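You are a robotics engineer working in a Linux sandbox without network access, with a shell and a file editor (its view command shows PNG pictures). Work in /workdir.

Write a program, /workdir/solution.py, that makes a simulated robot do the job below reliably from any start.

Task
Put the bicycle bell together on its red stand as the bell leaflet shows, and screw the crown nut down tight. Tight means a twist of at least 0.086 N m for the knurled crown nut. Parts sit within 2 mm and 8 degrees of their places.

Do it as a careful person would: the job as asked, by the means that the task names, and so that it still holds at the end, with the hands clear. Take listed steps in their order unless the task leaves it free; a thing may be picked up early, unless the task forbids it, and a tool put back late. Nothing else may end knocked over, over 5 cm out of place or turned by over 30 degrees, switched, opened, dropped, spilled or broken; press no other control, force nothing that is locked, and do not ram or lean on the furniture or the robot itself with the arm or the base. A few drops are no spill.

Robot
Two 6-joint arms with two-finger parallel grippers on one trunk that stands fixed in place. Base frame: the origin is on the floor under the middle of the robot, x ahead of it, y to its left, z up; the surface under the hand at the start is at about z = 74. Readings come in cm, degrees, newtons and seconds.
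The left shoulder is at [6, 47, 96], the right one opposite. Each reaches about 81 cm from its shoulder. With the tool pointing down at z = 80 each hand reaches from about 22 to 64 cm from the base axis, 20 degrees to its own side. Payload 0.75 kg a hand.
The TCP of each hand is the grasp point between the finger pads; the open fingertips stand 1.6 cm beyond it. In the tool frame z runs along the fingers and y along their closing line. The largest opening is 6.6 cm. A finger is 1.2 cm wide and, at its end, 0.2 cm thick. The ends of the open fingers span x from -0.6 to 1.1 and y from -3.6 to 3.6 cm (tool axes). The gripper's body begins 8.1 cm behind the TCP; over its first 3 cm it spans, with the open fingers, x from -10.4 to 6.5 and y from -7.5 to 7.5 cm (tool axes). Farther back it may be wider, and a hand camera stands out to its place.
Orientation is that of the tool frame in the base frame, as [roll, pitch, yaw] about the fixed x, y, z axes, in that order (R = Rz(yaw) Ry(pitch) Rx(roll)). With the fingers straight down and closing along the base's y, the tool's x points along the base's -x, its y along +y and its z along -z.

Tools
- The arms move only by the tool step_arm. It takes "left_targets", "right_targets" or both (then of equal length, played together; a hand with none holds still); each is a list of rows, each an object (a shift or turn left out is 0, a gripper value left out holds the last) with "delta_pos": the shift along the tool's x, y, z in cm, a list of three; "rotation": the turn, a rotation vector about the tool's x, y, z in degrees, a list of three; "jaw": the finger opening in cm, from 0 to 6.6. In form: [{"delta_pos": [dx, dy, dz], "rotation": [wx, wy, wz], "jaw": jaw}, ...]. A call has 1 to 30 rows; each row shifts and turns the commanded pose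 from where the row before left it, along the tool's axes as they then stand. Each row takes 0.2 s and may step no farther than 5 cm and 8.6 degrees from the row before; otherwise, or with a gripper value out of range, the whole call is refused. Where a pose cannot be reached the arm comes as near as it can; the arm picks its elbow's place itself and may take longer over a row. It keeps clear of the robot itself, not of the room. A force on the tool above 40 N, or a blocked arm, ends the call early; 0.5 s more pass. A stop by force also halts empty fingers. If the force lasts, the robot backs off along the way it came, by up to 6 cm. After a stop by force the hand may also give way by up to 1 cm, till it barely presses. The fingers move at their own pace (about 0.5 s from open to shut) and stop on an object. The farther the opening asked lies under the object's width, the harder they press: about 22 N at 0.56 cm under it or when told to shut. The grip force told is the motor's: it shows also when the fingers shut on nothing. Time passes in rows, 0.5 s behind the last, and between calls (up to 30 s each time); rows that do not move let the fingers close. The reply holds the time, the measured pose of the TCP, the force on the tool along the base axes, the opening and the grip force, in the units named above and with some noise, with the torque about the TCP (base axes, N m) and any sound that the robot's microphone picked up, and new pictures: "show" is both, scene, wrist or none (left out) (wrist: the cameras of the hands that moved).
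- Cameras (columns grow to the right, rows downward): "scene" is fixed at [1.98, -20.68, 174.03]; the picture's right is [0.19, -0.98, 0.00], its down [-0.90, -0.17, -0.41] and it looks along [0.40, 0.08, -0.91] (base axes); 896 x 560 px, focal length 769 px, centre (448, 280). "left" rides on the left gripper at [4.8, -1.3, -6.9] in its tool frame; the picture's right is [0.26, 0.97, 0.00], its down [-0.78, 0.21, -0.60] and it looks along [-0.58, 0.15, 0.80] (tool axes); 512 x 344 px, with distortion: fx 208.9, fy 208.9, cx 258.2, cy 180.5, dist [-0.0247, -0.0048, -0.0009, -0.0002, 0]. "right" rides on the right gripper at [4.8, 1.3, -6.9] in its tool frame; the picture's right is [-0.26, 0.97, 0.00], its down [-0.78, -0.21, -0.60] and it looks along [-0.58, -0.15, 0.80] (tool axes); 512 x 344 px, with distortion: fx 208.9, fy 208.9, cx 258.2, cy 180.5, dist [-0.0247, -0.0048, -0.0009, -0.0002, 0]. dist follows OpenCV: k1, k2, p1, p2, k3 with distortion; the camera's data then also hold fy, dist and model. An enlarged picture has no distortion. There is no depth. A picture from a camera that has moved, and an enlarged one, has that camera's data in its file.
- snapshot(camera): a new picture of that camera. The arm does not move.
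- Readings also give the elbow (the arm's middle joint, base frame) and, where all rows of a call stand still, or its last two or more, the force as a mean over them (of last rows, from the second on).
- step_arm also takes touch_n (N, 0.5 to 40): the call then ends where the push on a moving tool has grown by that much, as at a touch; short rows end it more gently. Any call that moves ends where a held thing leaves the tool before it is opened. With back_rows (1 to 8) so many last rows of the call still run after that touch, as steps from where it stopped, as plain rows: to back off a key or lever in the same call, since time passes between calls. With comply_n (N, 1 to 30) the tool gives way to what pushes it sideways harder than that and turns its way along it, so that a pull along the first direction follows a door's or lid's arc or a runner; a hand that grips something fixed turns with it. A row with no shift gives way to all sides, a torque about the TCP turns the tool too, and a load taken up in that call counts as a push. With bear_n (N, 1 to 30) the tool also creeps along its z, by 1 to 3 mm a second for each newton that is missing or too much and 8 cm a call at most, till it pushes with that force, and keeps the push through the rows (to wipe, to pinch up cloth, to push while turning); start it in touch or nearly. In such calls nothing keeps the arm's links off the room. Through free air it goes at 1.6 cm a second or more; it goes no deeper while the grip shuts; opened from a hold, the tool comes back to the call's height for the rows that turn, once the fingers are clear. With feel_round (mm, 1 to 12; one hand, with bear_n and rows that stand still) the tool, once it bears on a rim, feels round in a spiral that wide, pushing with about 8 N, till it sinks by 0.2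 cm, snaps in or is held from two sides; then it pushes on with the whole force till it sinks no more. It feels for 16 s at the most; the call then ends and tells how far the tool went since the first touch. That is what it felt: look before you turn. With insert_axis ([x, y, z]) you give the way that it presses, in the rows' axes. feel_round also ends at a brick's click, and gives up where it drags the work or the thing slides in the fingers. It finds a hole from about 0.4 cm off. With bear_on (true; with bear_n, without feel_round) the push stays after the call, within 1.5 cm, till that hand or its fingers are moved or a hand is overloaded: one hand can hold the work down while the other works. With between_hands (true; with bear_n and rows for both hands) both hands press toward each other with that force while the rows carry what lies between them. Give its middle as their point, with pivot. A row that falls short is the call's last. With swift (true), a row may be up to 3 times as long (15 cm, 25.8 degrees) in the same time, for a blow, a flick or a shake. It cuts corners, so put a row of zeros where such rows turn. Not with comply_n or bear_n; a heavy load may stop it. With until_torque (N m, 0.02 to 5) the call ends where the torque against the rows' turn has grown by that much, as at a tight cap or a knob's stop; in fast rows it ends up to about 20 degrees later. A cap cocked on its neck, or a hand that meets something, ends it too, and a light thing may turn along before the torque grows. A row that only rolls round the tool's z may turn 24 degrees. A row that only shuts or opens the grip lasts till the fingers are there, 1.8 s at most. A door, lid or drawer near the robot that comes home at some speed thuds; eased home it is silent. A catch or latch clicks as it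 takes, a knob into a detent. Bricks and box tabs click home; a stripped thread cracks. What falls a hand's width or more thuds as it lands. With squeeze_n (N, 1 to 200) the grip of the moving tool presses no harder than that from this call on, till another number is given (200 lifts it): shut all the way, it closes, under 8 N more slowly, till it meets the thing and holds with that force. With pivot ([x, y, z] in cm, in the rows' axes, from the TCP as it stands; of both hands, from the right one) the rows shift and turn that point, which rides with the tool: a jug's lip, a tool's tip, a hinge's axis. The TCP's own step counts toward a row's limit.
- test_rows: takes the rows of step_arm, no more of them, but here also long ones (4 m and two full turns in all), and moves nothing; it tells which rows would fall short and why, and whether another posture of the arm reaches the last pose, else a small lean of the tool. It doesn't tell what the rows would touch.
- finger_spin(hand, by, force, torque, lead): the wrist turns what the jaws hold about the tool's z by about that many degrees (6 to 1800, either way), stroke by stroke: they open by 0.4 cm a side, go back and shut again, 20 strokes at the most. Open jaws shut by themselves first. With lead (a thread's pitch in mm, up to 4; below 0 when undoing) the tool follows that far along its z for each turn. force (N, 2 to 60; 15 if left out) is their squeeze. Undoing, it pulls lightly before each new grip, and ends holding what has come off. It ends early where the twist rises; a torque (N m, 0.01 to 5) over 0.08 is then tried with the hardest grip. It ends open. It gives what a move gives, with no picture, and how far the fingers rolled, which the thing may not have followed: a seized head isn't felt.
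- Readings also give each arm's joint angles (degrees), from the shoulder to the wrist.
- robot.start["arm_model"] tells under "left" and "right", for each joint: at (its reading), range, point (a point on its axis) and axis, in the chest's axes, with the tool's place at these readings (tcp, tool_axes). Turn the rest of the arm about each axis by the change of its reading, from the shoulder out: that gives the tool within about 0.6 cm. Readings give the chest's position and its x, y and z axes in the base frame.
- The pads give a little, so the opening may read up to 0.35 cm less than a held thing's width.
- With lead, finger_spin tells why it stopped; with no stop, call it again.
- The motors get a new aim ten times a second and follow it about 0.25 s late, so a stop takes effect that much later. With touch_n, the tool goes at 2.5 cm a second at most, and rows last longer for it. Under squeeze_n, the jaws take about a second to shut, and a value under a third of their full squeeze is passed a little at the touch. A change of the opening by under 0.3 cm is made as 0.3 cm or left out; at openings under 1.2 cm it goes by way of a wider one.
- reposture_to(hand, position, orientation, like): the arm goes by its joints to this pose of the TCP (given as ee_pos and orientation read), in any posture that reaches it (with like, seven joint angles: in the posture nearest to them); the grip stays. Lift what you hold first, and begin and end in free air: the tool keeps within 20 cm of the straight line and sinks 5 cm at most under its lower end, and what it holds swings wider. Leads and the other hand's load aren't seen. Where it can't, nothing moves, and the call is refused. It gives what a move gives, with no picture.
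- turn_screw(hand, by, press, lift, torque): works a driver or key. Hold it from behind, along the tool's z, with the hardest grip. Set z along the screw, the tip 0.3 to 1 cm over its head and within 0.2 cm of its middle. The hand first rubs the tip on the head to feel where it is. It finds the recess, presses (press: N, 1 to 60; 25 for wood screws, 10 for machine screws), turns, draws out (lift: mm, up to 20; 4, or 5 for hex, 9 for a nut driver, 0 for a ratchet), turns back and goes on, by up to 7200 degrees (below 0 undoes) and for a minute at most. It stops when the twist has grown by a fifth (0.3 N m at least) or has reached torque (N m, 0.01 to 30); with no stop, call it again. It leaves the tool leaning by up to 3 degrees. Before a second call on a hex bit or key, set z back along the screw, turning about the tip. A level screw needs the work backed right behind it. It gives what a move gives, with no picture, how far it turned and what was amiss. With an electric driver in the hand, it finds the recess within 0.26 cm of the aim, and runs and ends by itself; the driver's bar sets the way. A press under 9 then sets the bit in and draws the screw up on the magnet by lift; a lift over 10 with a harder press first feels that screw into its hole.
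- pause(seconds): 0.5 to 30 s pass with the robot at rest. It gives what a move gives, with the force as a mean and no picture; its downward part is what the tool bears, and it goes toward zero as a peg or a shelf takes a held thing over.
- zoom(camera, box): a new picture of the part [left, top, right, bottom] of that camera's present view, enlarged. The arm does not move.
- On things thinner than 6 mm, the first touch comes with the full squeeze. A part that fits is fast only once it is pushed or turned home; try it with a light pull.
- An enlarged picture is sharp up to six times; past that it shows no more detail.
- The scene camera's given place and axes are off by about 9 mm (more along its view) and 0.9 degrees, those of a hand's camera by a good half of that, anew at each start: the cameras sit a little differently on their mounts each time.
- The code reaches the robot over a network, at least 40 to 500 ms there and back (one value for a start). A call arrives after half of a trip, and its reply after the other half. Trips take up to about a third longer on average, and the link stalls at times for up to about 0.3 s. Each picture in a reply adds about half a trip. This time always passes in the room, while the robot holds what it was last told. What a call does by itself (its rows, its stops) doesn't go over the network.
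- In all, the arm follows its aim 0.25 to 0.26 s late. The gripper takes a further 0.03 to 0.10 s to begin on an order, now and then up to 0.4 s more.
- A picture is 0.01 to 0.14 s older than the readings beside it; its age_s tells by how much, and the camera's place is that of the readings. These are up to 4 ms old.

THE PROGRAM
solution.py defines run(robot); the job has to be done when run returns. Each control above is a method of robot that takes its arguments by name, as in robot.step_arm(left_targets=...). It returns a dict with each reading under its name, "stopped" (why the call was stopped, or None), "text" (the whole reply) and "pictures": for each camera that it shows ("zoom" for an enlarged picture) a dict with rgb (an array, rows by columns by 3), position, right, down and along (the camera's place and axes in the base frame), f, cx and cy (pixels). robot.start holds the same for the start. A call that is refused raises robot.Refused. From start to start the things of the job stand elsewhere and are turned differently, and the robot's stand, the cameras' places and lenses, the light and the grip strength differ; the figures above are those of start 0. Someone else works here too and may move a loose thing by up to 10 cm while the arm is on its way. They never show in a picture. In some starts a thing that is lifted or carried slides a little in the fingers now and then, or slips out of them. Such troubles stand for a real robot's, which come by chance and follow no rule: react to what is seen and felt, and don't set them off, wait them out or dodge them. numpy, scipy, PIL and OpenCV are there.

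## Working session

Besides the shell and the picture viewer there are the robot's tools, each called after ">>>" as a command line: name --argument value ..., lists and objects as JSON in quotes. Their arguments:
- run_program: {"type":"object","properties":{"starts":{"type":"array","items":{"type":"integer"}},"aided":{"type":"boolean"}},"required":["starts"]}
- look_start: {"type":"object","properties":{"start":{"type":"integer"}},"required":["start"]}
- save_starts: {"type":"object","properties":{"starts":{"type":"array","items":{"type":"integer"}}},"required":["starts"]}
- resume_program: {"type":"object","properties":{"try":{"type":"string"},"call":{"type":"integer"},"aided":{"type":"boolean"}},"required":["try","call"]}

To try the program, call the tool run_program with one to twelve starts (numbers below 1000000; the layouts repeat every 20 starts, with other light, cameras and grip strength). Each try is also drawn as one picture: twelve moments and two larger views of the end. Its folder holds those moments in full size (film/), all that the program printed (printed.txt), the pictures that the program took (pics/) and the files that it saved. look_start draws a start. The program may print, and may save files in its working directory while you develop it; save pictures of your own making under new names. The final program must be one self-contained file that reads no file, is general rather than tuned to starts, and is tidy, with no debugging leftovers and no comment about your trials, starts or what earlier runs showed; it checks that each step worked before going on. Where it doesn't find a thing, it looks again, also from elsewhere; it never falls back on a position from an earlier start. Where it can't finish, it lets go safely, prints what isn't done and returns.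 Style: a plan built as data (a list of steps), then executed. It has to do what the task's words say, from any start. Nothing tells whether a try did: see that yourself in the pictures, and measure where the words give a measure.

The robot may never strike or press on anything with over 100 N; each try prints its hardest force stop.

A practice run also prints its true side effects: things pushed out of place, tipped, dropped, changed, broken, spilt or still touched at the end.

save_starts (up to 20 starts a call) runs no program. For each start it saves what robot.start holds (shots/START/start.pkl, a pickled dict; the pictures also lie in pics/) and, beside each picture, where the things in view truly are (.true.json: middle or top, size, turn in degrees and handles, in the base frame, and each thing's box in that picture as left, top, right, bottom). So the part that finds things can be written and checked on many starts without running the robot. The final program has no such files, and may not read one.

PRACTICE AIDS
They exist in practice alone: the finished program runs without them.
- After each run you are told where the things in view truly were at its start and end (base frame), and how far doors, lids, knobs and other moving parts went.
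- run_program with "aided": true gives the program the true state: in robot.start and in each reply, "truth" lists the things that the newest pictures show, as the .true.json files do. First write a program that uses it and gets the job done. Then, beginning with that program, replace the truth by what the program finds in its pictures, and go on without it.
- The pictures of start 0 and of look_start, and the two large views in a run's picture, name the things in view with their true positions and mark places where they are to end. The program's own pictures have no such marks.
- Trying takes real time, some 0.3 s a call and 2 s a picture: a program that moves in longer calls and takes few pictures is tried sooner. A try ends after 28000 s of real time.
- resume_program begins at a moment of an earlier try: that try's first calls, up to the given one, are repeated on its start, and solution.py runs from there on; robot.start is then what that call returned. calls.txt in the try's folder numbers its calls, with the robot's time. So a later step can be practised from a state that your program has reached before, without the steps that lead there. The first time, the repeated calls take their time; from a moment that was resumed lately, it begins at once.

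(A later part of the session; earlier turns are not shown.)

```bash
cd /workdir && cat dev/geo.py dev/vis.py
```

```text
"""Puts the bicycle bell together on its red stand and screws the crown nut down tight.

Each hand's camera finds the stand and is calibrated against it. Models of the parts are then fitted to enlarged
pictures: to find a part, to measure how it lies in the fingers, and to check that it sits in its place.
PLAN, near the end, lists the steps in the order of the leaflet.

Lengths are in cm and angles in degrees. A pose is a 4 x 4 matrix, and a step is a shift followed by a rotation vector.
"""
from collections import namedtuple

import cv2
import numpy as np
from numpy.lib.stride_tricks import sliding_window_view
from scipy.optimize import least_squares, lsq_linear
from scipy.spatial import cKDTree
from scipy.spatial.transform import Rotation

UP = np.array([0.0, 0.0, 1.0])
RNG = np.random.default_rng(0)


# ---------------------------------------------------------------- poses

def unit(v):
    v = np.asarray(v, float)
    return v / np.maximum(np.linalg.norm(v, axis=-1, keepdims=True), 1e-12)


def turn(vector):
    return Rotation.from_rotvec(np.array(vector, float), degrees=True).as_matrix()


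def turn_vector(matrix):
    return Rotation.from_matrix(matrix).as_rotvec(degrees=True)


def pose(position=(0, 0, 0), axes=np.eye(3)):
    result = np.zeros(np.broadcast_shapes(np.shape(position)[:-1], np.shape(axes)[:-2]) + (4, 4))
    result[..., :3, :3], result[..., :3, 3], result[..., 3, 3] = axes, position, 1
    return result


def about(axis, angle):
    """The pose, or the poses, turned about the x (0), y (1) or z (2) axis."""
    i, j = (axis + 1) % 3, (axis + 2) % 3
    result = pose(np.zeros(np.shape(angle) + (3,)))
    result[..., i, i] = result[..., j, j] = np.cos(np.radians(angle))
    result[..., j, i] = np.sin(np.radians(angle))
    result[..., i, j] = -result[..., j, i]
    return result


def spun(yaw, position=(0, 0, 0)):
    return pose(position) @ about(2, yaw)


def inverse(a):
    return np.linalg.inv(a)


def apply(a, points):
    """Points moved by a pose; a stack of poses gives a stack of results."""
    points = np.asarray(points, float)
    shift = a[..., :3, 3] if a.ndim == 2 or points.ndim == 1 else a[..., None, :3, 3]
    return points @ np.swapaxes(a[..., :3, :3], -1, -2) + shift


def nudge(step, pivot):
    """The motion that turns by step[3:] about the pivot and then shifts by step[:3]."""
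    axes = turn(step[3:])
    return pose(pivot + step[:3] - axes @ pivot, axes)


def gap(a, b, pivot):
    """The step that takes the pose b to the pose a."""
    motion = a @ inverse(b)
    return np.r_[apply(motion, pivot) - pivot, turn_vector(motion[:3, :3])]


def between(start, end, count):
    """Poses on the straight way from one pose to another, without the first."""
    step = gap(end, start, start[:3, 3])
    return np.array([nudge(step * k / count, start[:3, 3]) @ start for k in range(1, count + 1)])


def raised(a, height):
    return pose(UP * height) @ a


def drawn_back(hand, height):
    """A pose of the hand, raised at right angles to its closing line."""
    return pose(height * unit(UP - hand[2, 1] * hand[:3, 1])) @ hand


def slant(a):
    return np.degrees(np.arccos(np.clip(a[..., 2, 2], -1, 1)))


def heading(a):
    return np.degrees(np.arctan2(a[1, 0] - a[0, 1], a[0, 0] + a[1, 1]))


def wrap(angle, period=360):
    return (angle + period / 2) % period - period / 2


# ---------------------------------------------------------------- meshes

class Mesh:
    """Triangles, and edges as (start, end, normal of one face, normal of the other).

    An edge's weights say how much it counts in a picture as an outline and as a crease."""

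    def __init__(self, triangles, edges, weights):
        self.triangles, self.edges, self.weights = triangles, edges, weights

    def __add__(self, other):
        return Mesh(np.concatenate([self.triangles, other.triangles]), np.concatenate([self.edges, other.edges]),
                    np.concatenate([self.weights, other.weights]))

    def at(self, where):
        edges = self.edges @ where[:3, :3].T
        edges[:, :2] += where[:3, 3]
        return Mesh(apply(where, self.triangles), edges, self.weights)

    def weighted(self, factor):
        return Mesh(self.triangles, self.edges, self.weights * factor)

    def over(self, height):
        return Mesh(self.triangles[self.triangles[..., 2].max(1) > height], self.edges, self.weights)

    def cloud(self, spacing):
        """Points spread over the surface."""
        a, b, c = self.triangles.transpose(1, 0, 2)
        area = np.cumsum(np.linalg.norm(np.cross(b - a, c - a), axis=1)) / 2
        count = int(4 * area[-1] / spacing ** 2) + 1
        face = np.searchsorted(area, np.linspace(0, area[-1], count, endpoint=False))
        share = np.random.default_rng(0).dirichlet([1, 1, 1], count)
        points = np.concatenate([np.einsum('nk,nkd->nd', share, self.triangles[face]), a])
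        return points[np.unique(np.round(points / spacing), axis=0, return_index=True)[1]]


def join(meshes):
    return sum(meshes[1:], meshes[0])


def loft(rings, crease=0.6):
    """The skin over a stack of anticlockwise rings of points."""
    a = np.asarray(rings, float)
    b = np.roll(a, -1, axis=1)
    normal = unit(np.cross(b[1:] - a[:-1], a[1:] - b[:-1]))
    edges = np.concatenate([np.stack(group, axis=2).reshape(-1, 4, 3) for group in (
        (a[1:-1], b[1:-1], normal[:-1], normal[1:]), (a[:-1], a[1:], np.roll(normal, 1, axis=1), normal))])
    bend = np.sum(edges[:, 2] * edges[:, 3], axis=1)
    real = (np.linalg.norm(edges[:, 0] - edges[:, 1], axis=1) > 1e-6) & (bend < 0.99999)
    triangles = np.concatenate([np.stack(group, axis=2).reshape(-1, 3, 3) for group in (
        (a[:-1], b[:-1], b[1:]), (a[:-1], b[1:], a[1:]))])
    sides = triangles[:, 1:] - triangles[:, :1]
    solid = np.linalg.norm(np.cross(sides[:, 0], sides[:, 1]), axis=1) > 1e-9
    weights = np.stack([np.ones(len(edges)), crease * (bend < 0.82)], axis=1)
    return Mesh(triangles[solid], edges[real], weights[real])


def circle(count, start=0.0, end=360.0):
    angle = np.radians(np.linspace(start, end, count, endpoint=end - start < 360))
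    return np.stack([np.cos(angle), np.sin(angle)], axis=1)


def lathe(profile, centre=(0, 0), count=24, crease=0.6):
    """A solid of revolution from (radius, z) pairs, which run outward below and inward above."""
    return loft([np.c_[radius * circle(count) + centre, np.full(count, z)] for radius, z in profile], crease)


def tube(inner, outer, bottom, top, centre=(0, 0), count=24):
    return lathe([(inner, bottom), (outer, bottom), (outer, top), (inner, top), (inner, bottom), (outer, bottom)],
                 centre, count)


def bush(inner, outer, top, chamfer=0.035):
    return lathe([(inner, 0), (outer, 0), (outer, top - chamfer), (outer - chamfer, top), (inner + chamfer, top),
                  (inner, top - chamfer), (inner, 0), (outer, 0)], count=32)


def pin(radius, bottom, top, chamfer, centre=(0, 0)):
    profile = [(0, bottom), (radius, bottom), (radius, top - chamfer), (radius - chamfer, top), (0, top)]
    return lathe(profile, centre, 20)


def prism(outline, bottom, top, middle=None):
    """An upright solid whose whole outline can be seen from its middle."""
    outline = np.asarray(outline, float)
    middle = np.tile(outline.mean(axis=0) if middle is None else middle, (len(outline), 1))
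    layers = ((middle, bottom), (outline, bottom), (outline, top), (middle, top))
    return loft([np.c_[ring, np.full(len(ring), z)] for ring, z in layers])


def teeth(angles, pitch, root, tip, foot, crest):
    """The outline of teeth that stand at these angles; foot and crest are their widths as shares of the pitch."""
    angle = np.radians(np.add.outer(angles, pitch / 2 * np.array([-foot, -crest, crest, foot])))
    radius = np.array([root, tip, tip, root])
    return np.stack([radius * np.cos(angle), radius * np.sin(angle)], axis=-1).reshape(-1, 2)


def cog(count, bore, root, tip, foot, crest, height):
    rim = teeth(np.arange(count) * 360 / count, 360 / count, root, tip, foot, crest)
    hole = bore * unit(rim)
    layers = ((hole, 0), (rim, 0), (rim, height), (hole, height), (hole, 0), (rim, 0))
    mesh = loft([np.c_[ring, np.full(len(ring), z)] for ring, z in layers])
    upright = np.abs(mesh.edges[:, 0, 2] - mesh.edges[:, 1, 2]) > 0
    return mesh.weighted(np.where(upright, 0.25, 1)[:, None])


def box(x0, x1, y0, y1, z0, z1):
    return prism([(x0, y0), (x1, y0), (x1, y1), (x0, y1)], z0, z1)


def soft_box(x0, x1, y0, y1, z0, z1, radius):
    """A box with rounded edges, which show only in its outline."""
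    corners = np.repeat([(x1 - radius, y1 - radius), (x0 + radius, y1 - radius),
                         (x0 + radius, y0 + radius), (x1 - radius, y0 + radius)], 3, axis=0)
    outward = np.concatenate([circle(3, start, start + 90) for start in (0, 90, 180, 270)])
    layers = [(corners + outward * radius * c, (z0 + radius if k < 3 else z1 - radius) + radius * s)
              for k, (c, s) in enumerate(np.r_[circle(3, -80, 0), circle(3, 0, 80)])]
    middle = np.tile(corners.mean(axis=0), (12, 1))
    return loft([np.c_[ring, np.full(12, z)] for ring, z in [(middle, z0), *layers, (middle, z1)]], 0)


# ---------------------------------------------------------------- pictures

# How much a picture's pose strays from the arm's readings, as a covariance of steps.
WOBBLE = np.diag([0.03, 0.03, 0.03, 0.1, 0.1, 0.1]) ** 2


def camera_pose(picture):
    left, _, right = np.linalg.svd(np.transpose([picture['right'], picture['down'], picture['along']]))
    return pose(picture['position'], left @ right)


class View:
    """A picture without distortion, and the pose of the camera that took it."""

    def __init__(self, picture, camera):
        self.rgb, self.camera = picture['rgb'], camera
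        self.f, self.centre = picture['f'], np.array([picture['cx'], picture['cy']]) - 0.5
        self.size = np.array(self.rgb.shape[1::-1])
        smooth = cv2.GaussianBlur(self.rgb.astype(np.float32), (0, 0), 1.0)
        self.slopes = [cv2.Sobel(smooth, cv2.CV_32F, dx, 1 - dx, scale=1 / 8) for dx in (1, 0)]

    @property
    def eye(self):
        return self.camera[:3, 3]

    def project(self, points):
        """Pixels and depths."""
        local = apply(inverse(self.camera), points)
        return self.centre + self.f * local[..., :2] / np.maximum(local[..., 2:], 0.1), local[..., 2]

    def rays(self, pixels):
        flat = (np.asarray(pixels, float) - self.centre) / self.f
        return np.concatenate([flat, np.ones_like(flat[..., :1])], axis=-1) @ self.camera[:3, :3].T

    def on_level(self, pixels, z):
        rays = self.rays(pixels)
        return self.eye + rays * (z - self.eye[2]) / rays[..., 2:]

    def inside(self, pixels, margin=3):
        return np.all((pixels >= margin) & (pixels < self.size - 1 - margin), axis=-1)

    def facing(self, mesh):
        """The mesh's triangles that face the camera, as pixels and depths."""
        a, b, c = mesh.triangles.transpose(1, 0, 2)
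        pixels, depth = self.project(mesh.triangles[np.sum(np.cross(b - a, c - a) * (self.eye - a), 1) > 0])
        keep = (depth.min(1) > 0.5) & np.all((pixels.max(1) > 0) & (pixels.min(1) < self.size), axis=1)
        return pixels[keep], depth[keep]

    def hidden(self, points, mesh):
        pixels, depth = self.project(points)
        corners, corner_depth = self.facing(mesh)
        low, high = corners.min(1), corners.max(1)
        u, v = pixels[:, :1], pixels[:, 1:]
        i, j = np.nonzero((u > low[:, 0]) & (u < high[:, 0]) & (v > low[:, 1]) & (v < high[:, 1]))
        spokes = corners[j] - pixels[i, None]
        a, b = np.roll(spokes, -1, axis=1), np.roll(spokes, -2, axis=1)
        share = a[..., 1] * b[..., 0] - a[..., 0] * b[..., 1]
        share /= np.maximum(share.sum(1, keepdims=True), 1e-9)
        covered = (share.min(1) >= 0) & (np.sum(share / corner_depth[j], 1) * (depth[i] - 0.04) > 1)
        return np.isin(np.arange(len(points)), i[covered])

    def mask(self, mesh):
        image = np.zeros(self.rgb.shape[:2], np.uint8)
        for corners in np.round(self.facing(mesh)[0] * 8).astype(np.int32):
            cv2.fillConvexPoly(image, corners, 1, shift=3)
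        return image > 0

    def outline(self, mesh, cover=None, spacing=4.0):
        """Points on the edges that can be seen: points, normals in the picture, weights, edge numbers, shares."""
        start, end, left, right = mesh.edges.transpose(1, 0, 2)
        sight = self.eye - (start + end) / 2
        faces = (np.sum(left * sight, 1) > 0).astype(int) + (np.sum(right * sight, 1) > 0)
        weight = np.where(faces == 1, mesh.weights[:, 0], mesh.weights[:, 1] * (faces == 2))
        (a, depth_a), (b, depth_b) = self.project(start), self.project(end)
        length = np.linalg.norm(b - a, axis=1) * (weight > 0) * (np.minimum(depth_a, depth_b) > 1)
        total = np.cumsum(length)
        marks = np.arange(spacing / 2, total[-1], spacing)
        edge = np.searchsorted(total, marks)
        share = 1 - (total[edge] - marks) / length[edge]
        points = start[edge] + (end - start)[edge] * share[:, None]
        keep = self.inside(self.project(points)[0])
        keep[keep] = ~self.hidden(points[keep], mesh if cover is None else mesh + cover)
        edge = edge[keep]
        return points[keep], unit((b - a)[edge])[:, ::-1] * (1, -1), weight[edge], edge, share[keep]

    def steps(self, points, normals, reach):
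        """Where colour steps lie along each normal, in pixels from the point, and how clear they are (0 to 1)."""
        offsets = np.arange(-reach - 1, reach + 2)
        grid = (self.project(points)[0][:, None] + offsets[:, None] * normals[:, None]).astype(np.float32)
        gx, gy = (cv2.remap(slope, grid, None, cv2.INTER_LINEAR) for slope in self.slopes)
        nx, ny = normals.T[:, :, None, None]
        across, along = np.linalg.norm(gx * nx + gy * ny, axis=2), np.linalg.norm(gy * nx - gx * ny, axis=2)
        before, here, after = across[:, :-2], across[:, 1:-1], across[:, 2:]
        peak = (here >= before) & (here > after)
        clear = np.maximum(here - 1.3 * along[:, 1:-1], 0) ** 2
        fine = np.clip((after - before) / np.maximum(2 * (2 * here - before - after), 1e-6), -0.5, 0.5)
        return offsets[1:-1] + fine, peak * clear / (clear + 25)

    def rates(self, points, normals, pivot):
        """How far each point moves along its normal, in pixels, for each part of a step about the pivot."""
        pixels, depth = self.project(points)
        inward = -np.sum(normals * (pixels - self.centre), 1) / self.f
        push = np.c_[normals, inward] @ self.camera[:3, :3].T * (self.f / depth[:, None])
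        return np.c_[push, np.radians(np.cross(points - pivot, push))]


class Match:
    """Where a mesh fits the pictures, how much of its edge length is found there, and how sure that place is."""

    def __init__(self, where, score=0.0, count=0, information=None):
        self.pose, self.score, self.count, self.information = where, score, count, information


def gather(views, mesh, cover, pivot, reach, spacing):
    """Rates, weights, step offsets and step clearness for all edge points in all views."""
    found = []
    for view in views:
        points, normals, weight = view.outline(mesh, cover(view) if callable(cover) else cover, spacing)[:3]
        if len(points):
            found.append((view.rates(points, normals, pivot), weight, *view.steps(points, normals, reach)))
    return [np.concatenate(column) for column in zip(*found)] if found else None


def search(rates, weight, clear, spread, draws=1200):
    """The step, drawn from the spread, that brings most edge points onto colour steps."""
    reach = clear.shape[1] // 2
    values, vectors = np.linalg.eigh(spread.T @ (rates.T * weight) @ rates @ spread / weight.sum())
    basis, scale = spread @ vectors, np.sqrt(np.maximum(values, 1e-9))
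    rows = np.arange(len(rates)) * clear.shape[1]
    moves = (rates @ basis).T.astype(np.float32)
    best, width = np.zeros((1, len(scale))), max(scale.max() / 3.5, 1.0)
    jitter = np.ones(len(scale))
    while True:
        span = np.arange(-int(2.5 * width), int(2.5 * width) + 1)
        padded = np.pad(clear, ((0, 0), (span[-1], span[-1])))
        table = np.max([padded[:, k:k + clear.shape[1]] * np.exp(-0.5 * (offset / width) ** 2)
                        for k, offset in enumerate(span)], 0)
        table = ((table - table.mean(1, keepdims=True)) * weight[:, None]).astype(np.float32).ravel()
        trials = np.r_[best, best[RNG.integers(len(best), size=draws)] + RNG.normal(size=(draws, len(scale))) * jitter]
        cells = np.clip(trials.astype(np.float32) @ moves + reach + 0.5, 0, 2 * reach).astype(int) + rows
        merit = table[cells].sum(1) / weight.sum() - 0.002 * np.sum(trials ** 2, 1)
        best = trials[np.argsort(-merit)[:16]]
        if width <= 1.0:
            return basis @ best[0]
        jitter, width = np.minimum(0.6 * width / scale, 0.6), max(width * 0.6, 1.0)


def fit(views, mesh, guess, spread, cover=None, pivot=None, spacing=4.0):
    """Fits a mesh to pictures. The columns of spread are the likely steps about the pivot (one sigma each)."""
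    pivot = guess[:3, 3].copy() if pivot is None else pivot
    spread = np.diag(spread) if np.ndim(spread) == 1 else spread
    spread = spread[:, np.any(spread != 0, axis=0)]
    found = gather(views, mesh.at(guess), cover, pivot, 1, 3 * spacing)
    if found is None:
        return Match(guess)
    reach = int(np.clip(3 * np.sqrt(np.mean(np.sum((found[0] @ spread) ** 2, 1))) + 4, 6, 90))
    rates, weight, _, clear = gather(views, mesh.at(guess), cover, pivot, reach, 1.5 * spacing)
    amount = np.linalg.lstsq(spread, search(rates, weight, clear, spread), rcond=None)[0]
    for width in (2.0, 1.2, 0.9):
        step = spread @ amount
        found = gather(views, mesh.at(nudge(step, pivot) @ guess), cover, pivot + step[:3], 6, spacing)
        if found is None:
            return Match(guess)
        rates, weight, offsets, clear = found
        moves, base = rates @ spread, amount.copy()
        for _ in range(8):
            near = clear * np.exp(-0.5 * ((offsets - (moves @ (amount - base))[:, None]) / width) ** 2)
            total = near.sum(1)
            trust = 0.15 * weight * total / (total + 0.25)
            aim = np.sum(near * offsets, 1) / (total + 1e-9) + moves @ base
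            amount = np.linalg.solve((moves.T * trust) @ moves + np.eye(len(amount)), moves.T @ (trust * aim))
    score = np.sum(weight * near.max(1)) / weight.sum()
    return Match(nudge(spread @ amount, pivot) @ guess, score, weight.sum(), (rates.T * trust) @ rates)


class Belief:
    """A pose and the covariance of steps about its origin."""

    def __init__(self, where, covariance):
        self.pose, self.covariance = where, covariance

    def take(self, match, wobble):
        """Takes in a match that was fitted from this belief, widened by the wobble."""
        origin, wide = self.pose[:3, 3], self.covariance + wobble
        gain = self.covariance @ inverse(wide)
        narrow = inverse(inverse(wide) + match.information)
        self.pose = nudge(gain @ gap(match.pose, self.pose, origin), origin) @ self.pose
        self.covariance = self.covariance - gain @ (wide - narrow) @ gain.T


def best_fit(view, mesh, guess, covariance, enough, tries, **options):
    best, spread = Match(guess), np.linalg.cholesky(covariance)
    for _ in range(tries):
        match = fit([view], mesh, guess, spread, **options)
        if match.score > 0.2 and np.trace(covariance[:3, :3]) > 0.1:
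            match = fit([view], mesh, match.pose, np.array([0.1, 0.1, 0.1, 0.7, 0.7, 0.7]), **options)
        best = max(best, match, key=lambda m: m.score)
        if best.score > enough:
            break
    return best


def refit(view, mesh, guess, usual, unusual, cover, pivot, swings=()):
    """The fit within the usual spread about the guess, unless the unusual one or a swing holds a clearly better fit.

    One picture tells depth poorly, so a fit that differs mostly in depth has to be better by more."""
    options = {'cover': cover, 'pivot': pivot}
    near = best_fit(view, mesh, guess, usual, 0.55, 2, **options)
    far = best_fit(view, mesh, guess, usual + unusual, near.score + 0.15, 2 if near.score > 0.4 else 6, **options)
    for angle in swings if near.score < 0.5 else ():
        swung = best_fit(view, mesh, guess @ about(2, angle), usual + sigmas(0.1, 0.1, 0, 0, 0, 4), 0, 1, **options)
        far = max(far, swung, key=lambda match: match.score)
    far = best_fit(view, mesh, far.pose, usual, 0, 1, **options)
    step, sight = gap(far.pose, near.pose, pivot)[:3], unit(pivot - view.eye)
    depth = abs(step @ sight) - 2 * np.linalg.norm(np.cross(step, sight))
    _LOG['refit'] = '%.2f/%.2f n%d' % (near.score, far.score, near.count) + (' d%.2f' % depth if depth > .05 and far.score > near.score + .05 else '')  #D
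    return far if far.score > near.score + 0.05 + 0.55 * max(depth, 0) else near


def sigmas(*values):
    return np.diag(np.square(values))
```

```bash
cd /workdir && cat dev/kit.py dev/find.py dev/room.py
```

```text
# ---------------------------------------------------------------- the kit

BOARD, TABLE = (-14.0, 12.0, -26.0, 26.0), -0.9
BELL = np.array([0.0, 0.0, 7.0])
FOOT_TOP, PLATE = 1.98, 6.21
LEVER_PIN, GEAR_PIN, SPRING_PIN, EAR_PIN = (-1.7, -0.8), (-0.1, 1.5), (0.9, -1.6), (0.12, 1.02)

FOOT = soft_box(-4.5, 4.5, -6.5, 6.5, 0.0, FOOT_TOP, 0.27)
CRADLE = join([soft_box(x, x + 0.79, y, y + 1.58, 1.7, 5.19, 0.25) for x in (-1.49, 0.7) for y in (-5.79, 4.21)])
HANDLEBAR = lathe([(0, -6.39), (1.06, -6.39), (1.06, 6.39), (0, 6.39)], count=32).at(pose((0, 0, 4.33)) @ about(0, 90))
BASE = join([lathe([(0, 5.92), (2.7, 5.92), (2.7, PLATE), (0, PLATE)], count=48),
             loft([[(*(2.55 * a), PLATE), (*(2.55 * a), 6.51), (*(2.7 * a), 6.51), (*(2.7 * a), PLATE)]
                   for a in circle(40, -94, 176)]),
             pin(0.53, PLATE, 6.49, 0), pin(0.38, 6.49, 8.75, 0.05), pin(0.245, 8.75, 9.7, 0.105),
             pin(0.2, PLATE, 7.08, 0.08, LEVER_PIN), pin(0.2, PLATE, 7.08, 0.08, GEAR_PIN),
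             pin(0.35, PLATE, 6.45, 0, SPRING_PIN), pin(0.15, 6.45, 7.07, 0.07, SPRING_PIN)])
STAND = FOOT + CRADLE + HANDLEBAR + BASE
# Room left for the leaflet and whatever else stands behind the board.
SURROUNDINGS = join([box(0, 0.5, -50, -6, 0, 33).at(pose((16.2, 0, TABLE)) @ about(1, 36)),
                     box(21, 30, -6, 16, 4.5, 5), box(16, 30, 16, 45, 4.5, 5)])
# The board has a peg for each of these parts. The camera looks for them there first.
HOMES = {'gear': spun(8.2, (-8.55, 11.5, 0.6)), 'pinion': spun(12.9, (-8.55, 19, 0.8)),
         'rotor': spun(90, (-0.53, 12.5, 0.8)),
         'first ring': pose((-0.25, 20, 0.8)), 'second ring': pose((6.6, 20, 0.8))}
BLOCKS = box(-10.5, -6.05, -15.34, -10.8, 0, 0.9) + box(-8.8, -6.23, -20.26, -19.68, 0, 0.9)
PEGS = join([pin(0.6, 0, 0.8, 0, (3.0, -20.55)), pin(0.21, 0.8, 1.14, 0, (3.0, -20.55)),
             *(pin(0.55, 0, home[2, 3], 0, home[:2, 3]) for home in HOMES.values())])
# The heights of the table, the board, the blocks and the stand's foot.
LEVELS = np.array([TABLE, 0, 0.9, FOOT_TOP])

# Each part has its origin where its bore meets its underside.
LEVER_OUTLINE = [(2.5, -0.43), (2.5, 0.43), (0.56, 0.43), (0.47, 1.05), (0.14, 1.35), (-0.2, 1.09), (-0.28, 0.46),
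                 (-0.49, 0.15), *teeth(191.9 + 4.83 * np.arange(-2, 3), 4.83, 2.24, 2.37, 0.8, 0.25), (-0.27, -0.43)]
LEVER = join([prism(LEVER_OUTLINE, 0, 0.24, (0, 0)), tube(0.26, 0.435, 0.24, 0.67),
              pin(0.15, 0.24, 0.85, 0.07, EAR_PIN), soft_box(2.3, 3.79, -0.47, 0.51, 0, 1.5, 0.23)])
SPRING = join([tube(0.245, 0.35, 0, 0.29, (-1, 0)), tube(0.245, 0.35, 0, 0.29, (1, 0)),
               pin(0.26, -0.57, 0.57, 0).at(pose((0, 0, 0.3)) @ about(1, 90)).weighted(np.array([0.3, 0]))])
GEAR = cog(22, 0.226, 0.838, 0.935, 0.76, 0.3, 0.5).at(pose((0, 0, 0.3))) + tube(0.226, 0.45, 0, 0.3).weighted(0.2)
PINION = cog(14, 0.407, 0.565, 0.662, 0.74, 0.29, 0.62)
WING = soft_box(0.59, 2.04, -0.48, 0.48, 0, 0.25, 0.06) + pin(0.18, 0.25, 0.85, 0.07, (1.5, 0))
ROTOR = bush(0.41, 0.675, 0.99) + WING + WING.at(spun(180))
RING = bush(0.27, 0.65, 0.4)
NUT = join([cog(20, 0.25, 0.739, 0.803, 0.73, 0.42, 0.905),
            lathe(circle(6, 0, 90) * (0.725, 0.33) + (0, 0.905), count=20, crease=0)])
DOME = lathe([(0.27, 2.1), (2.0, 1.5), (2.77, 0.5), (2.77, 0), (2.89, 0),
              *(circle(12, 0, 88.1) ** (0.7, 1) * (2.89, 1.75) + (0, 0.45)), (0.27, 2.1), (2.0, 1.5)], count=64)
# The dome mirrors its surroundings, so its outline counts for less than its rim and its hole.
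DOME.weights[(DOME.edges[:, :2, 2].max(1) > 0.5) & (DOME.edges[:, :2, 2].max(1) < 2.09)] *= 0.3
DOME.weights[np.linalg.norm(DOME.edges[:, :2, :2], axis=2).max(1) < 0.3] *= 5


def all_round(count):
    return np.arange(count) * 360 / count


def pinches(centre, width, yaws, rolls=(0,), cost=0.0):
    """Grips on a part at a point, as (pose of the hand, width, cost). With no yaw the jaws close along the part's y."""
    hands = (spun(np.array(yaws), centre)[:, None, None, None] @ about(0, np.array(rolls))[:, None, None]
             @ about(1, all_round(60))[:, None] @ pose(np.outer((-0.25, 0, 0.25), (1, 0, 0))))
    costs = cost + (wrap(np.array(rolls), 90)[:, None, None] / 8) ** 2 + np.array([0.25, 0, 0.25])
    costs = np.broadcast_to(costs, hands.shape[:4])
    return [(hand, width, each) for hand, each in zip(hands.reshape(-1, 4, 4), costs.ravel())]


class Part:
    """A part of the bell: its shape, how it can be held and where it is thought to be.

    It looks the same in so many turns about its z, and may swing about that by these angles unnoticed. Its bore opens
    at its mouth, and the jaws open by the slack to let it go. Its clarity is the share of its edges that show for sure
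    on the bell. Its spot is the point under it where it last was."""

    def __init__(self, name, mesh, turns, grips, swings=(), mouth=(0, 0, 0), slack=0.6, clarity=0.35):
        self.name, self.mesh, self.turns, self.swings = name, mesh, turns, swings
        self.mouth, self.slack, self.clarity = np.array(mouth, float), slack, clarity
        self.grips, self.widths, self.costs = (np.array(column) for column in zip(*grips))
        # The camera can't see a mouth that lies behind the fingers.
        self.costs += 3 * np.maximum(-apply(inverse(self.grips), self.mouth)[:, 0] - 1, 0) ** 2
        self.grudges, self.cloud = np.zeros(len(grips)), mesh.cloud(0.14)
        self.middle = (self.cloud.min(0) + self.cloud.max(0)) / 2
        self.radius = np.linalg.norm(self.cloud - self.middle, axis=1).max()
        self.twins = about(2, all_round(turns))
        self.pose, self.spot, self.sketchbook = HOMES.get(name), np.zeros(3), None

    def under(self, where):
        return np.r_[apply(where, self.middle)[:2], apply(where, self.cloud)[:, 2].min()]

    def likelihood(self, where):
        """A small bonus for lying upright, and a penalty for standing on end."""
        height = apply(where, self.middle)[..., 2] - apply(where, self.cloud)[..., 2].min(-1)
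        return 0.05 * where[..., 2, 2] - 0.6 * (np.maximum(height - self.middle[2], 0) / self.radius) ** 2

    def shun(self, grip):
        """Makes a grip that has failed, and those like it, less attractive."""
        likeness = np.sum(self.grips[:, :3, :3] * self.grips[grip, :3, :3], axis=(1, 2)) - 3
        self.grudges = 0.8 * self.grudges + 2.5 * np.exp(4 * likeness)

    def nearest_twin(self, where, other):
        twins = where @ self.twins
        return twins[np.argmax(np.sum(twins[:, :3, :3] * other[:3, :3], axis=(1, 2)))]

    def apart(self, a, b):
        """How unlike two poses of the part look, in degrees, with a millimetre counting as two."""
        step = gap(self.nearest_twin(a, b), b, apply(b, self.middle))
        return np.linalg.norm(step[3:]) + 20 * np.linalg.norm(apply(a, self.middle) - apply(b, self.middle))


def make_parts():
    ring = pinches((0, 0, 0.14), 1.3, all_round(24))
    coil = pinches((0, 0, 0.28), 0.52, (0, 180), (-18, -6, 0, 6, 18, 60, 72, 84, 90, 96, 108, 120))
    # Taken by its ends, the spring swings round unless the fingertips lie along the axes of its eyes.
    eyes = [(hand @ pose(0.22 * UP), width, cost)
            for hand, width, cost in pinches((0, 0, 0.145), 2.7, (90, 270), cost=-2) if abs(hand[2, 2]) < 0.15]
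    # A finger that brushes a wing turns the rotor in the grip.
    wings = (WING + WING.at(spun(180))).cloud(0.14)
    hub = [grip for grip in pinches((0, 0, 0.55), 1.35, np.add.outer((0, 180), range(-45, 46, 9)).ravel())
           if gripper_distance(apply(inverse(grip[0]), wings), 1.25, 1.35).min() > 0.12]
    return {part.name: part for part in (
        Part('lever', LEVER, 1, pinches((3.05, 0.02, 0.6), 0.98, (0, 180))
             + pinches((3.05, 0.02, 0.75), 1.49, (90, 270), cost=0.5)),
        Part('spring', SPRING, 2, coil + eyes, slack=0.4, clarity=0.26),
        Part('gear', GEAR, 22, pinches((0, 0, 0.48), 1.87, all_round(22))),
        Part('pinion', PINION, 14, pinches((0, 0, 0.26), 1.32, all_round(28))),
        Part('rotor', ROTOR, 2, hub, swings=range(12, 180, 12)),
        Part('first ring', RING, 24, ring), Part('second ring', RING, 24, ring),
        Part('dome', DOME, 24, pinches((0, 0, 0.27), 5.78, all_round(24)), mouth=(0, 0, 2.1)),
        Part('nut', NUT, 20, pinches((0, 0, 0.42), 1.6, all_round(20))))}


# ---------------------------------------------------------------- finding parts

def sphere(count):
    z, angle = 1 - (2 * np.arange(count) + 1) / count, np.arange(count) * np.pi * (3 - 5 ** 0.5)
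    return np.c_[np.sqrt(1 - z * z)[:, None] * np.c_[np.cos(angle), np.sin(angle)], z]


def righting(ups):
    """The turns that bring these directions to the vertical."""
    axes = unit(np.cross(ups, UP) + (1e-9, 0, 0))
    return pose(np.zeros_like(ups), turn(axes * np.degrees(np.arccos(np.clip(ups[..., 2:], -1, 1)))))


class Sketchbook:
    """The ways in which a part may lie, and short strokes along its edges as they show from all sides."""

    SIDES, STROKES = sphere(160), 56

    def __init__(self, part):
        ups = np.r_[[UP], sphere(90)] if part.turns < 3 else np.insert(circle(13, 0, 180)[:, ::-1], 1, 0, axis=1)
        lying = righting(ups) @ pose(-part.middle)
        heights = apply(lying, part.cloud)[..., 2]
        stable = np.ptp(heights, axis=1) < min(3.6, 1.5 * part.radius + 0.8)
        lying = (pose(np.outer(-heights.min(1), UP)) @ lying)[stable]
        yaws = all_round(int(np.clip(16 * part.radius, 24, 48)))
        self.poses = (about(2, yaws[yaws < 360 / (2 if part.turns == 2 else 1)])[:, None] @ lying).reshape(-1, 4, 4)
        self.middle, self.bonus, self.strokes = part.middle, 0.3 * part.likelihood(self.poses), []
        blank = {'rgb': np.zeros((300, 300, 3), np.uint8), 'f': 3000 / part.radius, 'cx': 150, 'cy': 150}
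        view = View(blank, pose())
        for turned in inverse(righting(-self.SIDES)):
            view.camera = pose(part.middle) @ turned @ pose(-25 * UP)
            points, normals, weight, edge, _ = view.outline(part.mesh, spacing=5)
            outward = (normals * np.sign(np.sum(normals * (view.project(points)[0] - 150), 1))[:, None]) @ (1, 1j)
            weight = weight / np.sqrt(np.exp(-np.abs(outward[:, None] - outward) ** 2 / 0.2) @ weight)
            bearing = np.angle(outward / np.sqrt(weight @ outward ** 2 + 1e-9) * (1 - 1j))
            order = np.argsort(np.round(4 * bearing), kind='stable')
            marks = (np.arange(self.STROKES) + 0.5) / self.STROKES * weight.sum()
            chosen = order[np.searchsorted(np.cumsum(weight[order]), marks)]
            along = unit(np.diff(part.mesh.edges[edge[chosen], :2], axis=1)[:, 0])
            self.strokes.append(np.r_[points[chosen], points[chosen] + 0.05 * along])
        self.strokes = np.array(self.strokes)

    def shadows(self, eye):
        """For each pose, where the strokes show on the level it lies on, and in which of eight directions they run."""
        sides = np.argmax((apply(inverse(self.poses), eye) - self.middle) @ self.SIDES.T, axis=1)
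        points = apply(self.poses, self.strokes[sides])
        start, end = np.split((eye + (points - eye) * eye[2] / (eye[2] - points[..., 2:]))[..., :2], 2, axis=1)
        x, y = np.moveaxis(end - start, -1, 0)
        return start, np.round(np.arctan2(y, x) * 8 / np.pi).astype(int) % 8


def edge_maps(view, spot, count, pixel, cover):
    """How clearly edges of eight directions show on the level around a spot, in cells of two pixels."""
    ticks = pixel * np.arange(-2 * count, 2 * count + 1)
    pixels, depth = view.project(spot + np.stack(np.meshgrid(ticks, ticks, 0, indexing='ij'), -1)[:, :, 0])
    pixels, shrink = pixels.astype(np.float32), pixel * view.f / np.median(depth)
    smooth = cv2.GaussianBlur(np.sqrt(view.rgb.astype(np.float32) + 8), (0, 0), 0.7 * max(shrink, 1))
    flat = cv2.remap(smooth, pixels, None, cv2.INTER_LINEAR, borderMode=cv2.BORDER_REPLICATE)
    bare = cv2.remap(np.uint8(~view.mask(cover.over(spot[2] + 0.25))), pixels, None, cv2.INTER_NEAREST)
    bare = cv2.erode(bare, np.ones((7, 7), np.uint8))
    gx, gy = np.gradient(flat, axis=(0, 1))
    maps = []
    for c, s in circle(16)[:8]:
        across, along = np.linalg.norm(gy * c - gx * s, axis=2), np.linalg.norm(gx * c + gy * s, axis=2)
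        clear = np.maximum(across - 1.1 * along, 0) ** 2
        clear = cv2.dilate(bare * clear / (clear + 0.04), np.ones((3, 3), np.uint8))
        maps.append((cv2.GaussianBlur(clear, (0, 0), 0.6) - 0.8 * cv2.GaussianBlur(clear, (0, 0), 12))[::2, ::2])
    return np.array(maps, np.float32)


def scan(view, part, spot, reach, pixel, cover):
    """The poses in which a part may lie on the level around a spot, with their merits, the best first."""
    if part.sketchbook is None:
        part.sketchbook = Sketchbook(part)
    points, directions = part.sketchbook.shadows(view.eye - spot)
    cells, steps = np.round(points / pixel / 2).astype(int), int(reach / pixel / 2)
    margin = np.abs(cells).max()
    maps = edge_maps(view, spot, margin + steps, pixel, cover)
    windows = sliding_window_view(maps, (2 * steps + 1,) * 2, axis=(1, 2))
    merits, places = [], []
    for direction, cell in zip(directions, cells + margin):
        quarters = windows[direction.reshape(4, -1), *cell.T.reshape(2, 4, -1)].mean(1)
        total = np.prod(np.maximum(quarters, 0) + 0.02, axis=0)
        merits.append(total.max() ** 0.25)
        places.append((*np.divmod(total.argmax(), len(total)), steps))
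    poses = pose(spot + (np.array(places) - steps) * 2 * pixel) @ part.sketchbook.poses
    merits = np.array(merits) + part.sketchbook.bonus
    order = np.argsort(-merits)
    return merits[order], poses[order]


def rating(match):
    return (match.score - 0.1) * match.count ** 0.5


def recognise(view, part, spot, reach, cover):
    """The best merit of a part near a spot in a close picture, and its likeliest poses."""
    merits, poses = scan(view, part, spot, reach, 0.025, cover)
    guesses, matches = [], []
    for guess in poses[:300]:
        if len(guesses) < 8 and all(part.apart(guess, other) > 25 for other in guesses):
            guesses.append(guess)
            match = Match(guess)
            for spread in ((0.06, 0.06, 0.3, 7, 7, 5), (0.03, 0.03, 0.3, 4, 4, 3)):
                match = fit([view], part.mesh, match.pose, np.array(spread), cover, apply(match.pose, part.middle))
            matches.append(match)
    return merits[0], [match.pose for match in sorted(matches, key=rating, reverse=True)[:4]]


def reconcile(views, covers, part, guess, tilt):
    """The pose near a guess that suits pictures from several sides, each a little off, and its match in each."""
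    stray, matches = sigmas(0.08, 0.08, 0.08, tilt / 4, tilt / 4, 1), []
    for doubt in (sigmas(0.2, 0.2, 0.4, tilt, tilt, 4), sigmas(0.2, 0.2, 0.2, tilt / 2, tilt / 2, 2)):
        belief, matches = Belief(guess, doubt), []
        for view, cover in zip(views, covers):
            matches.append(best_fit(view, part.mesh, belief.pose, belief.covariance + stray, 1, 2, cover=cover))
            if matches[-1].score > 0.15:
                belief.take(matches[-1], stray)
        guess = belief.pose
    return guess, matches


# ---------------------------------------------------------------- keeping clear

DOWN = about(1, 180)
ATTITUDES = np.array([about(2, yaw) @ about(1, pitch) @ about(0, roll) @ DOWN for yaw in range(0, 360, 15)
                      for pitch in range(-45, 46, 9) for roll in range(-30, 31, 10)])


def floor(points, margin=0.1):
    x, y = points[..., 0], points[..., 1]
    on_board = (x > BOARD[0] - margin) & (x < BOARD[1] + margin) & (y > BOARD[2] - margin) & (y < BOARD[3] + margin)
    return np.where(on_board, 0.0, TABLE)


def ground(points):
    """The height of what lies under points: the bell's base, the stand's foot, the board or the table."""
    x, y, z = np.moveaxis(np.abs(points), -1, 0)
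    over_base, over_foot = (np.hypot(x, y) < 2.6) & (z > 5), (x < 4.3) & (y < 6.3) & (z > 1)
    return np.select([over_base, over_foot], [PLATE, FOOT_TOP], floor(points, -0.2))


def headroom(hands, jaw):
    """For each pose of the hand, how far the gripper stays over board and table."""
    corners = apply(hands, gripper_corners(jaw))
    return np.min(corners[..., 2] - floor(corners) - np.repeat([0, 0.3], [16, 8]), axis=-1)


class Room:
    """What the hands have to keep clear of, as named clouds of points."""

    def __init__(self):
        rim = np.array([(BOARD[i], BOARD[j], 0) for i, j in ((0, 2), (1, 2), (1, 3), (0, 3))])
        self.clouds = {'base': BASE.cloud(0.14), 'stand': (FOOT + CRADLE + HANDLEBAR).cloud(0.5),
                       'supports': (BLOCKS + PEGS).cloud(0.3), 'surroundings': SURROUNDINGS.cloud(2.0),
                       'rim': np.linspace(rim, np.roll(rim, 1, axis=0), 150).reshape(-1, 3)}

    def put(self, part, where):
        part.pose = where
        if where is None:
            self.clouds.pop(part.name, None)
        else:
            self.clouds[part.name], part.spot = apply(where, part.cloud), part.under(where)

    def points(self, skip=()):
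        return np.concatenate([cloud for name, cloud in self.clouds.items() if name not in skip])

    def clearance(self, hands, narrow, wide, skip=()):
        """For each pose of the hand, how near the gripper comes to anything."""
        points, places = self.points(skip), hands[:, :3, 3]
        points = points[np.linalg.norm(points - places.mean(0), axis=1) < 22 + np.ptp(places, axis=0).max()]
        distances = gripper_distance(apply(inverse(hands), points), narrow, wide)
        return np.minimum(headroom(hands, wide), distances.min(1, initial=9))

    def load_clearance(self, hands, load, skip=()):
        """For each pose of the hand, how near the points that it carries come to anything."""
        points = apply(hands, load)
        distance = cKDTree(self.points(skip)).query(points, distance_upper_bound=3)[0]
        return np.minimum(distance, points[..., 2] - floor(points)).min(1)

    def route(self, arm, goal, jaw):
        """Joint angles that lead to the goal, rising as little as keeps the hand and its load clear."""
        start, best = arm.pose, (-np.inf, None)
        for rise in (0, 2, 4, 7, 11, 16):
            ends = []
            for end in (start, goal):
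                height = min(rise, max(20 - end[2, 3], 0))
                inward = unit((arm.shoulder - end[:3, 3]) * (1, 1, 0)) * max(height - 4, 0) * 0.4
                ends.append(arm.joints_for(between(end, pose(UP * height + inward) @ end, 4)))
            up, down = ends[0], ends[1][::-1]
            across = np.linspace(up[-1], down[0], int(np.abs(down[0] - up[-1]).max() / 4) + 6)
            path = np.r_[up, across, down, arm.joints_for(goal)[None]]
            hands = arm.hand_at(path)
            room = np.minimum(self.clearance(hands, min(jaw, arm.jaw), max(jaw, arm.jaw)), arm.chain.leeway(path))
            if arm.load:
                room = np.minimum(room, self.load_clearance(hands, apply(arm.held, arm.load.cloud[::6])))
            away = np.minimum(*(np.linalg.norm(hands[:, :3, 3] - end[:3, 3], axis=1) + min(there, 0.4) - 0.2
                                for end, there in ((start, room[0]), (goal, room[-1]))))
            spare = np.min(room - np.minimum(away * np.where(away > 0, 0.4, 1), 2.0)) - 3 * np.any(path[:, 2] < 16)
            if spare > best[0]:
                best = spare, path
            if spare >= 0:
                break
        if best[0] < 0: note('   tight route', best[0])  #D
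        return best[1]

    def go(self, arm, goal, jaw=None):
        if goal is None:
            raise Setback('there is no room for the hand')
        arm.follow(self.route(arm, goal, arm.jaw if jaw is None else jaw), 0.7 if arm.load else 1.0, jaw=jaw)
        arm.halt()

    def vantage(self, arm, point, distance, cost, margin=1.5):
        """The cheapest free pose from which the camera sees the point between the open fingers."""
        eye = inverse(arm.palm)[:3, 3]
        hands = pose(point) @ ATTITUDES @ pose(-eye - distance * unit((0.6, 0, 0.9) - eye))
        joints = arm.joints_for(hands)
        allowed = arm.chain.allows(joints, 1.5)
        hands, joints = hands[allowed], joints[allowed]
        order = np.argsort(cost(unit(apply(hands, eye) - point), joints))
        for first in range(0, len(order), 20):
            batch = hands[order[first:first + 20]]
            free = batch[self.clearance(batch, WIDEST, WIDEST) > margin]
            if len(free):
                return free[0]
        return None

    def park(self, arm):
        self.go(arm, arm.hand_at(np.array([3.0 * arm.side, -20, 112, 0, 88, 0])), WIDEST)
```

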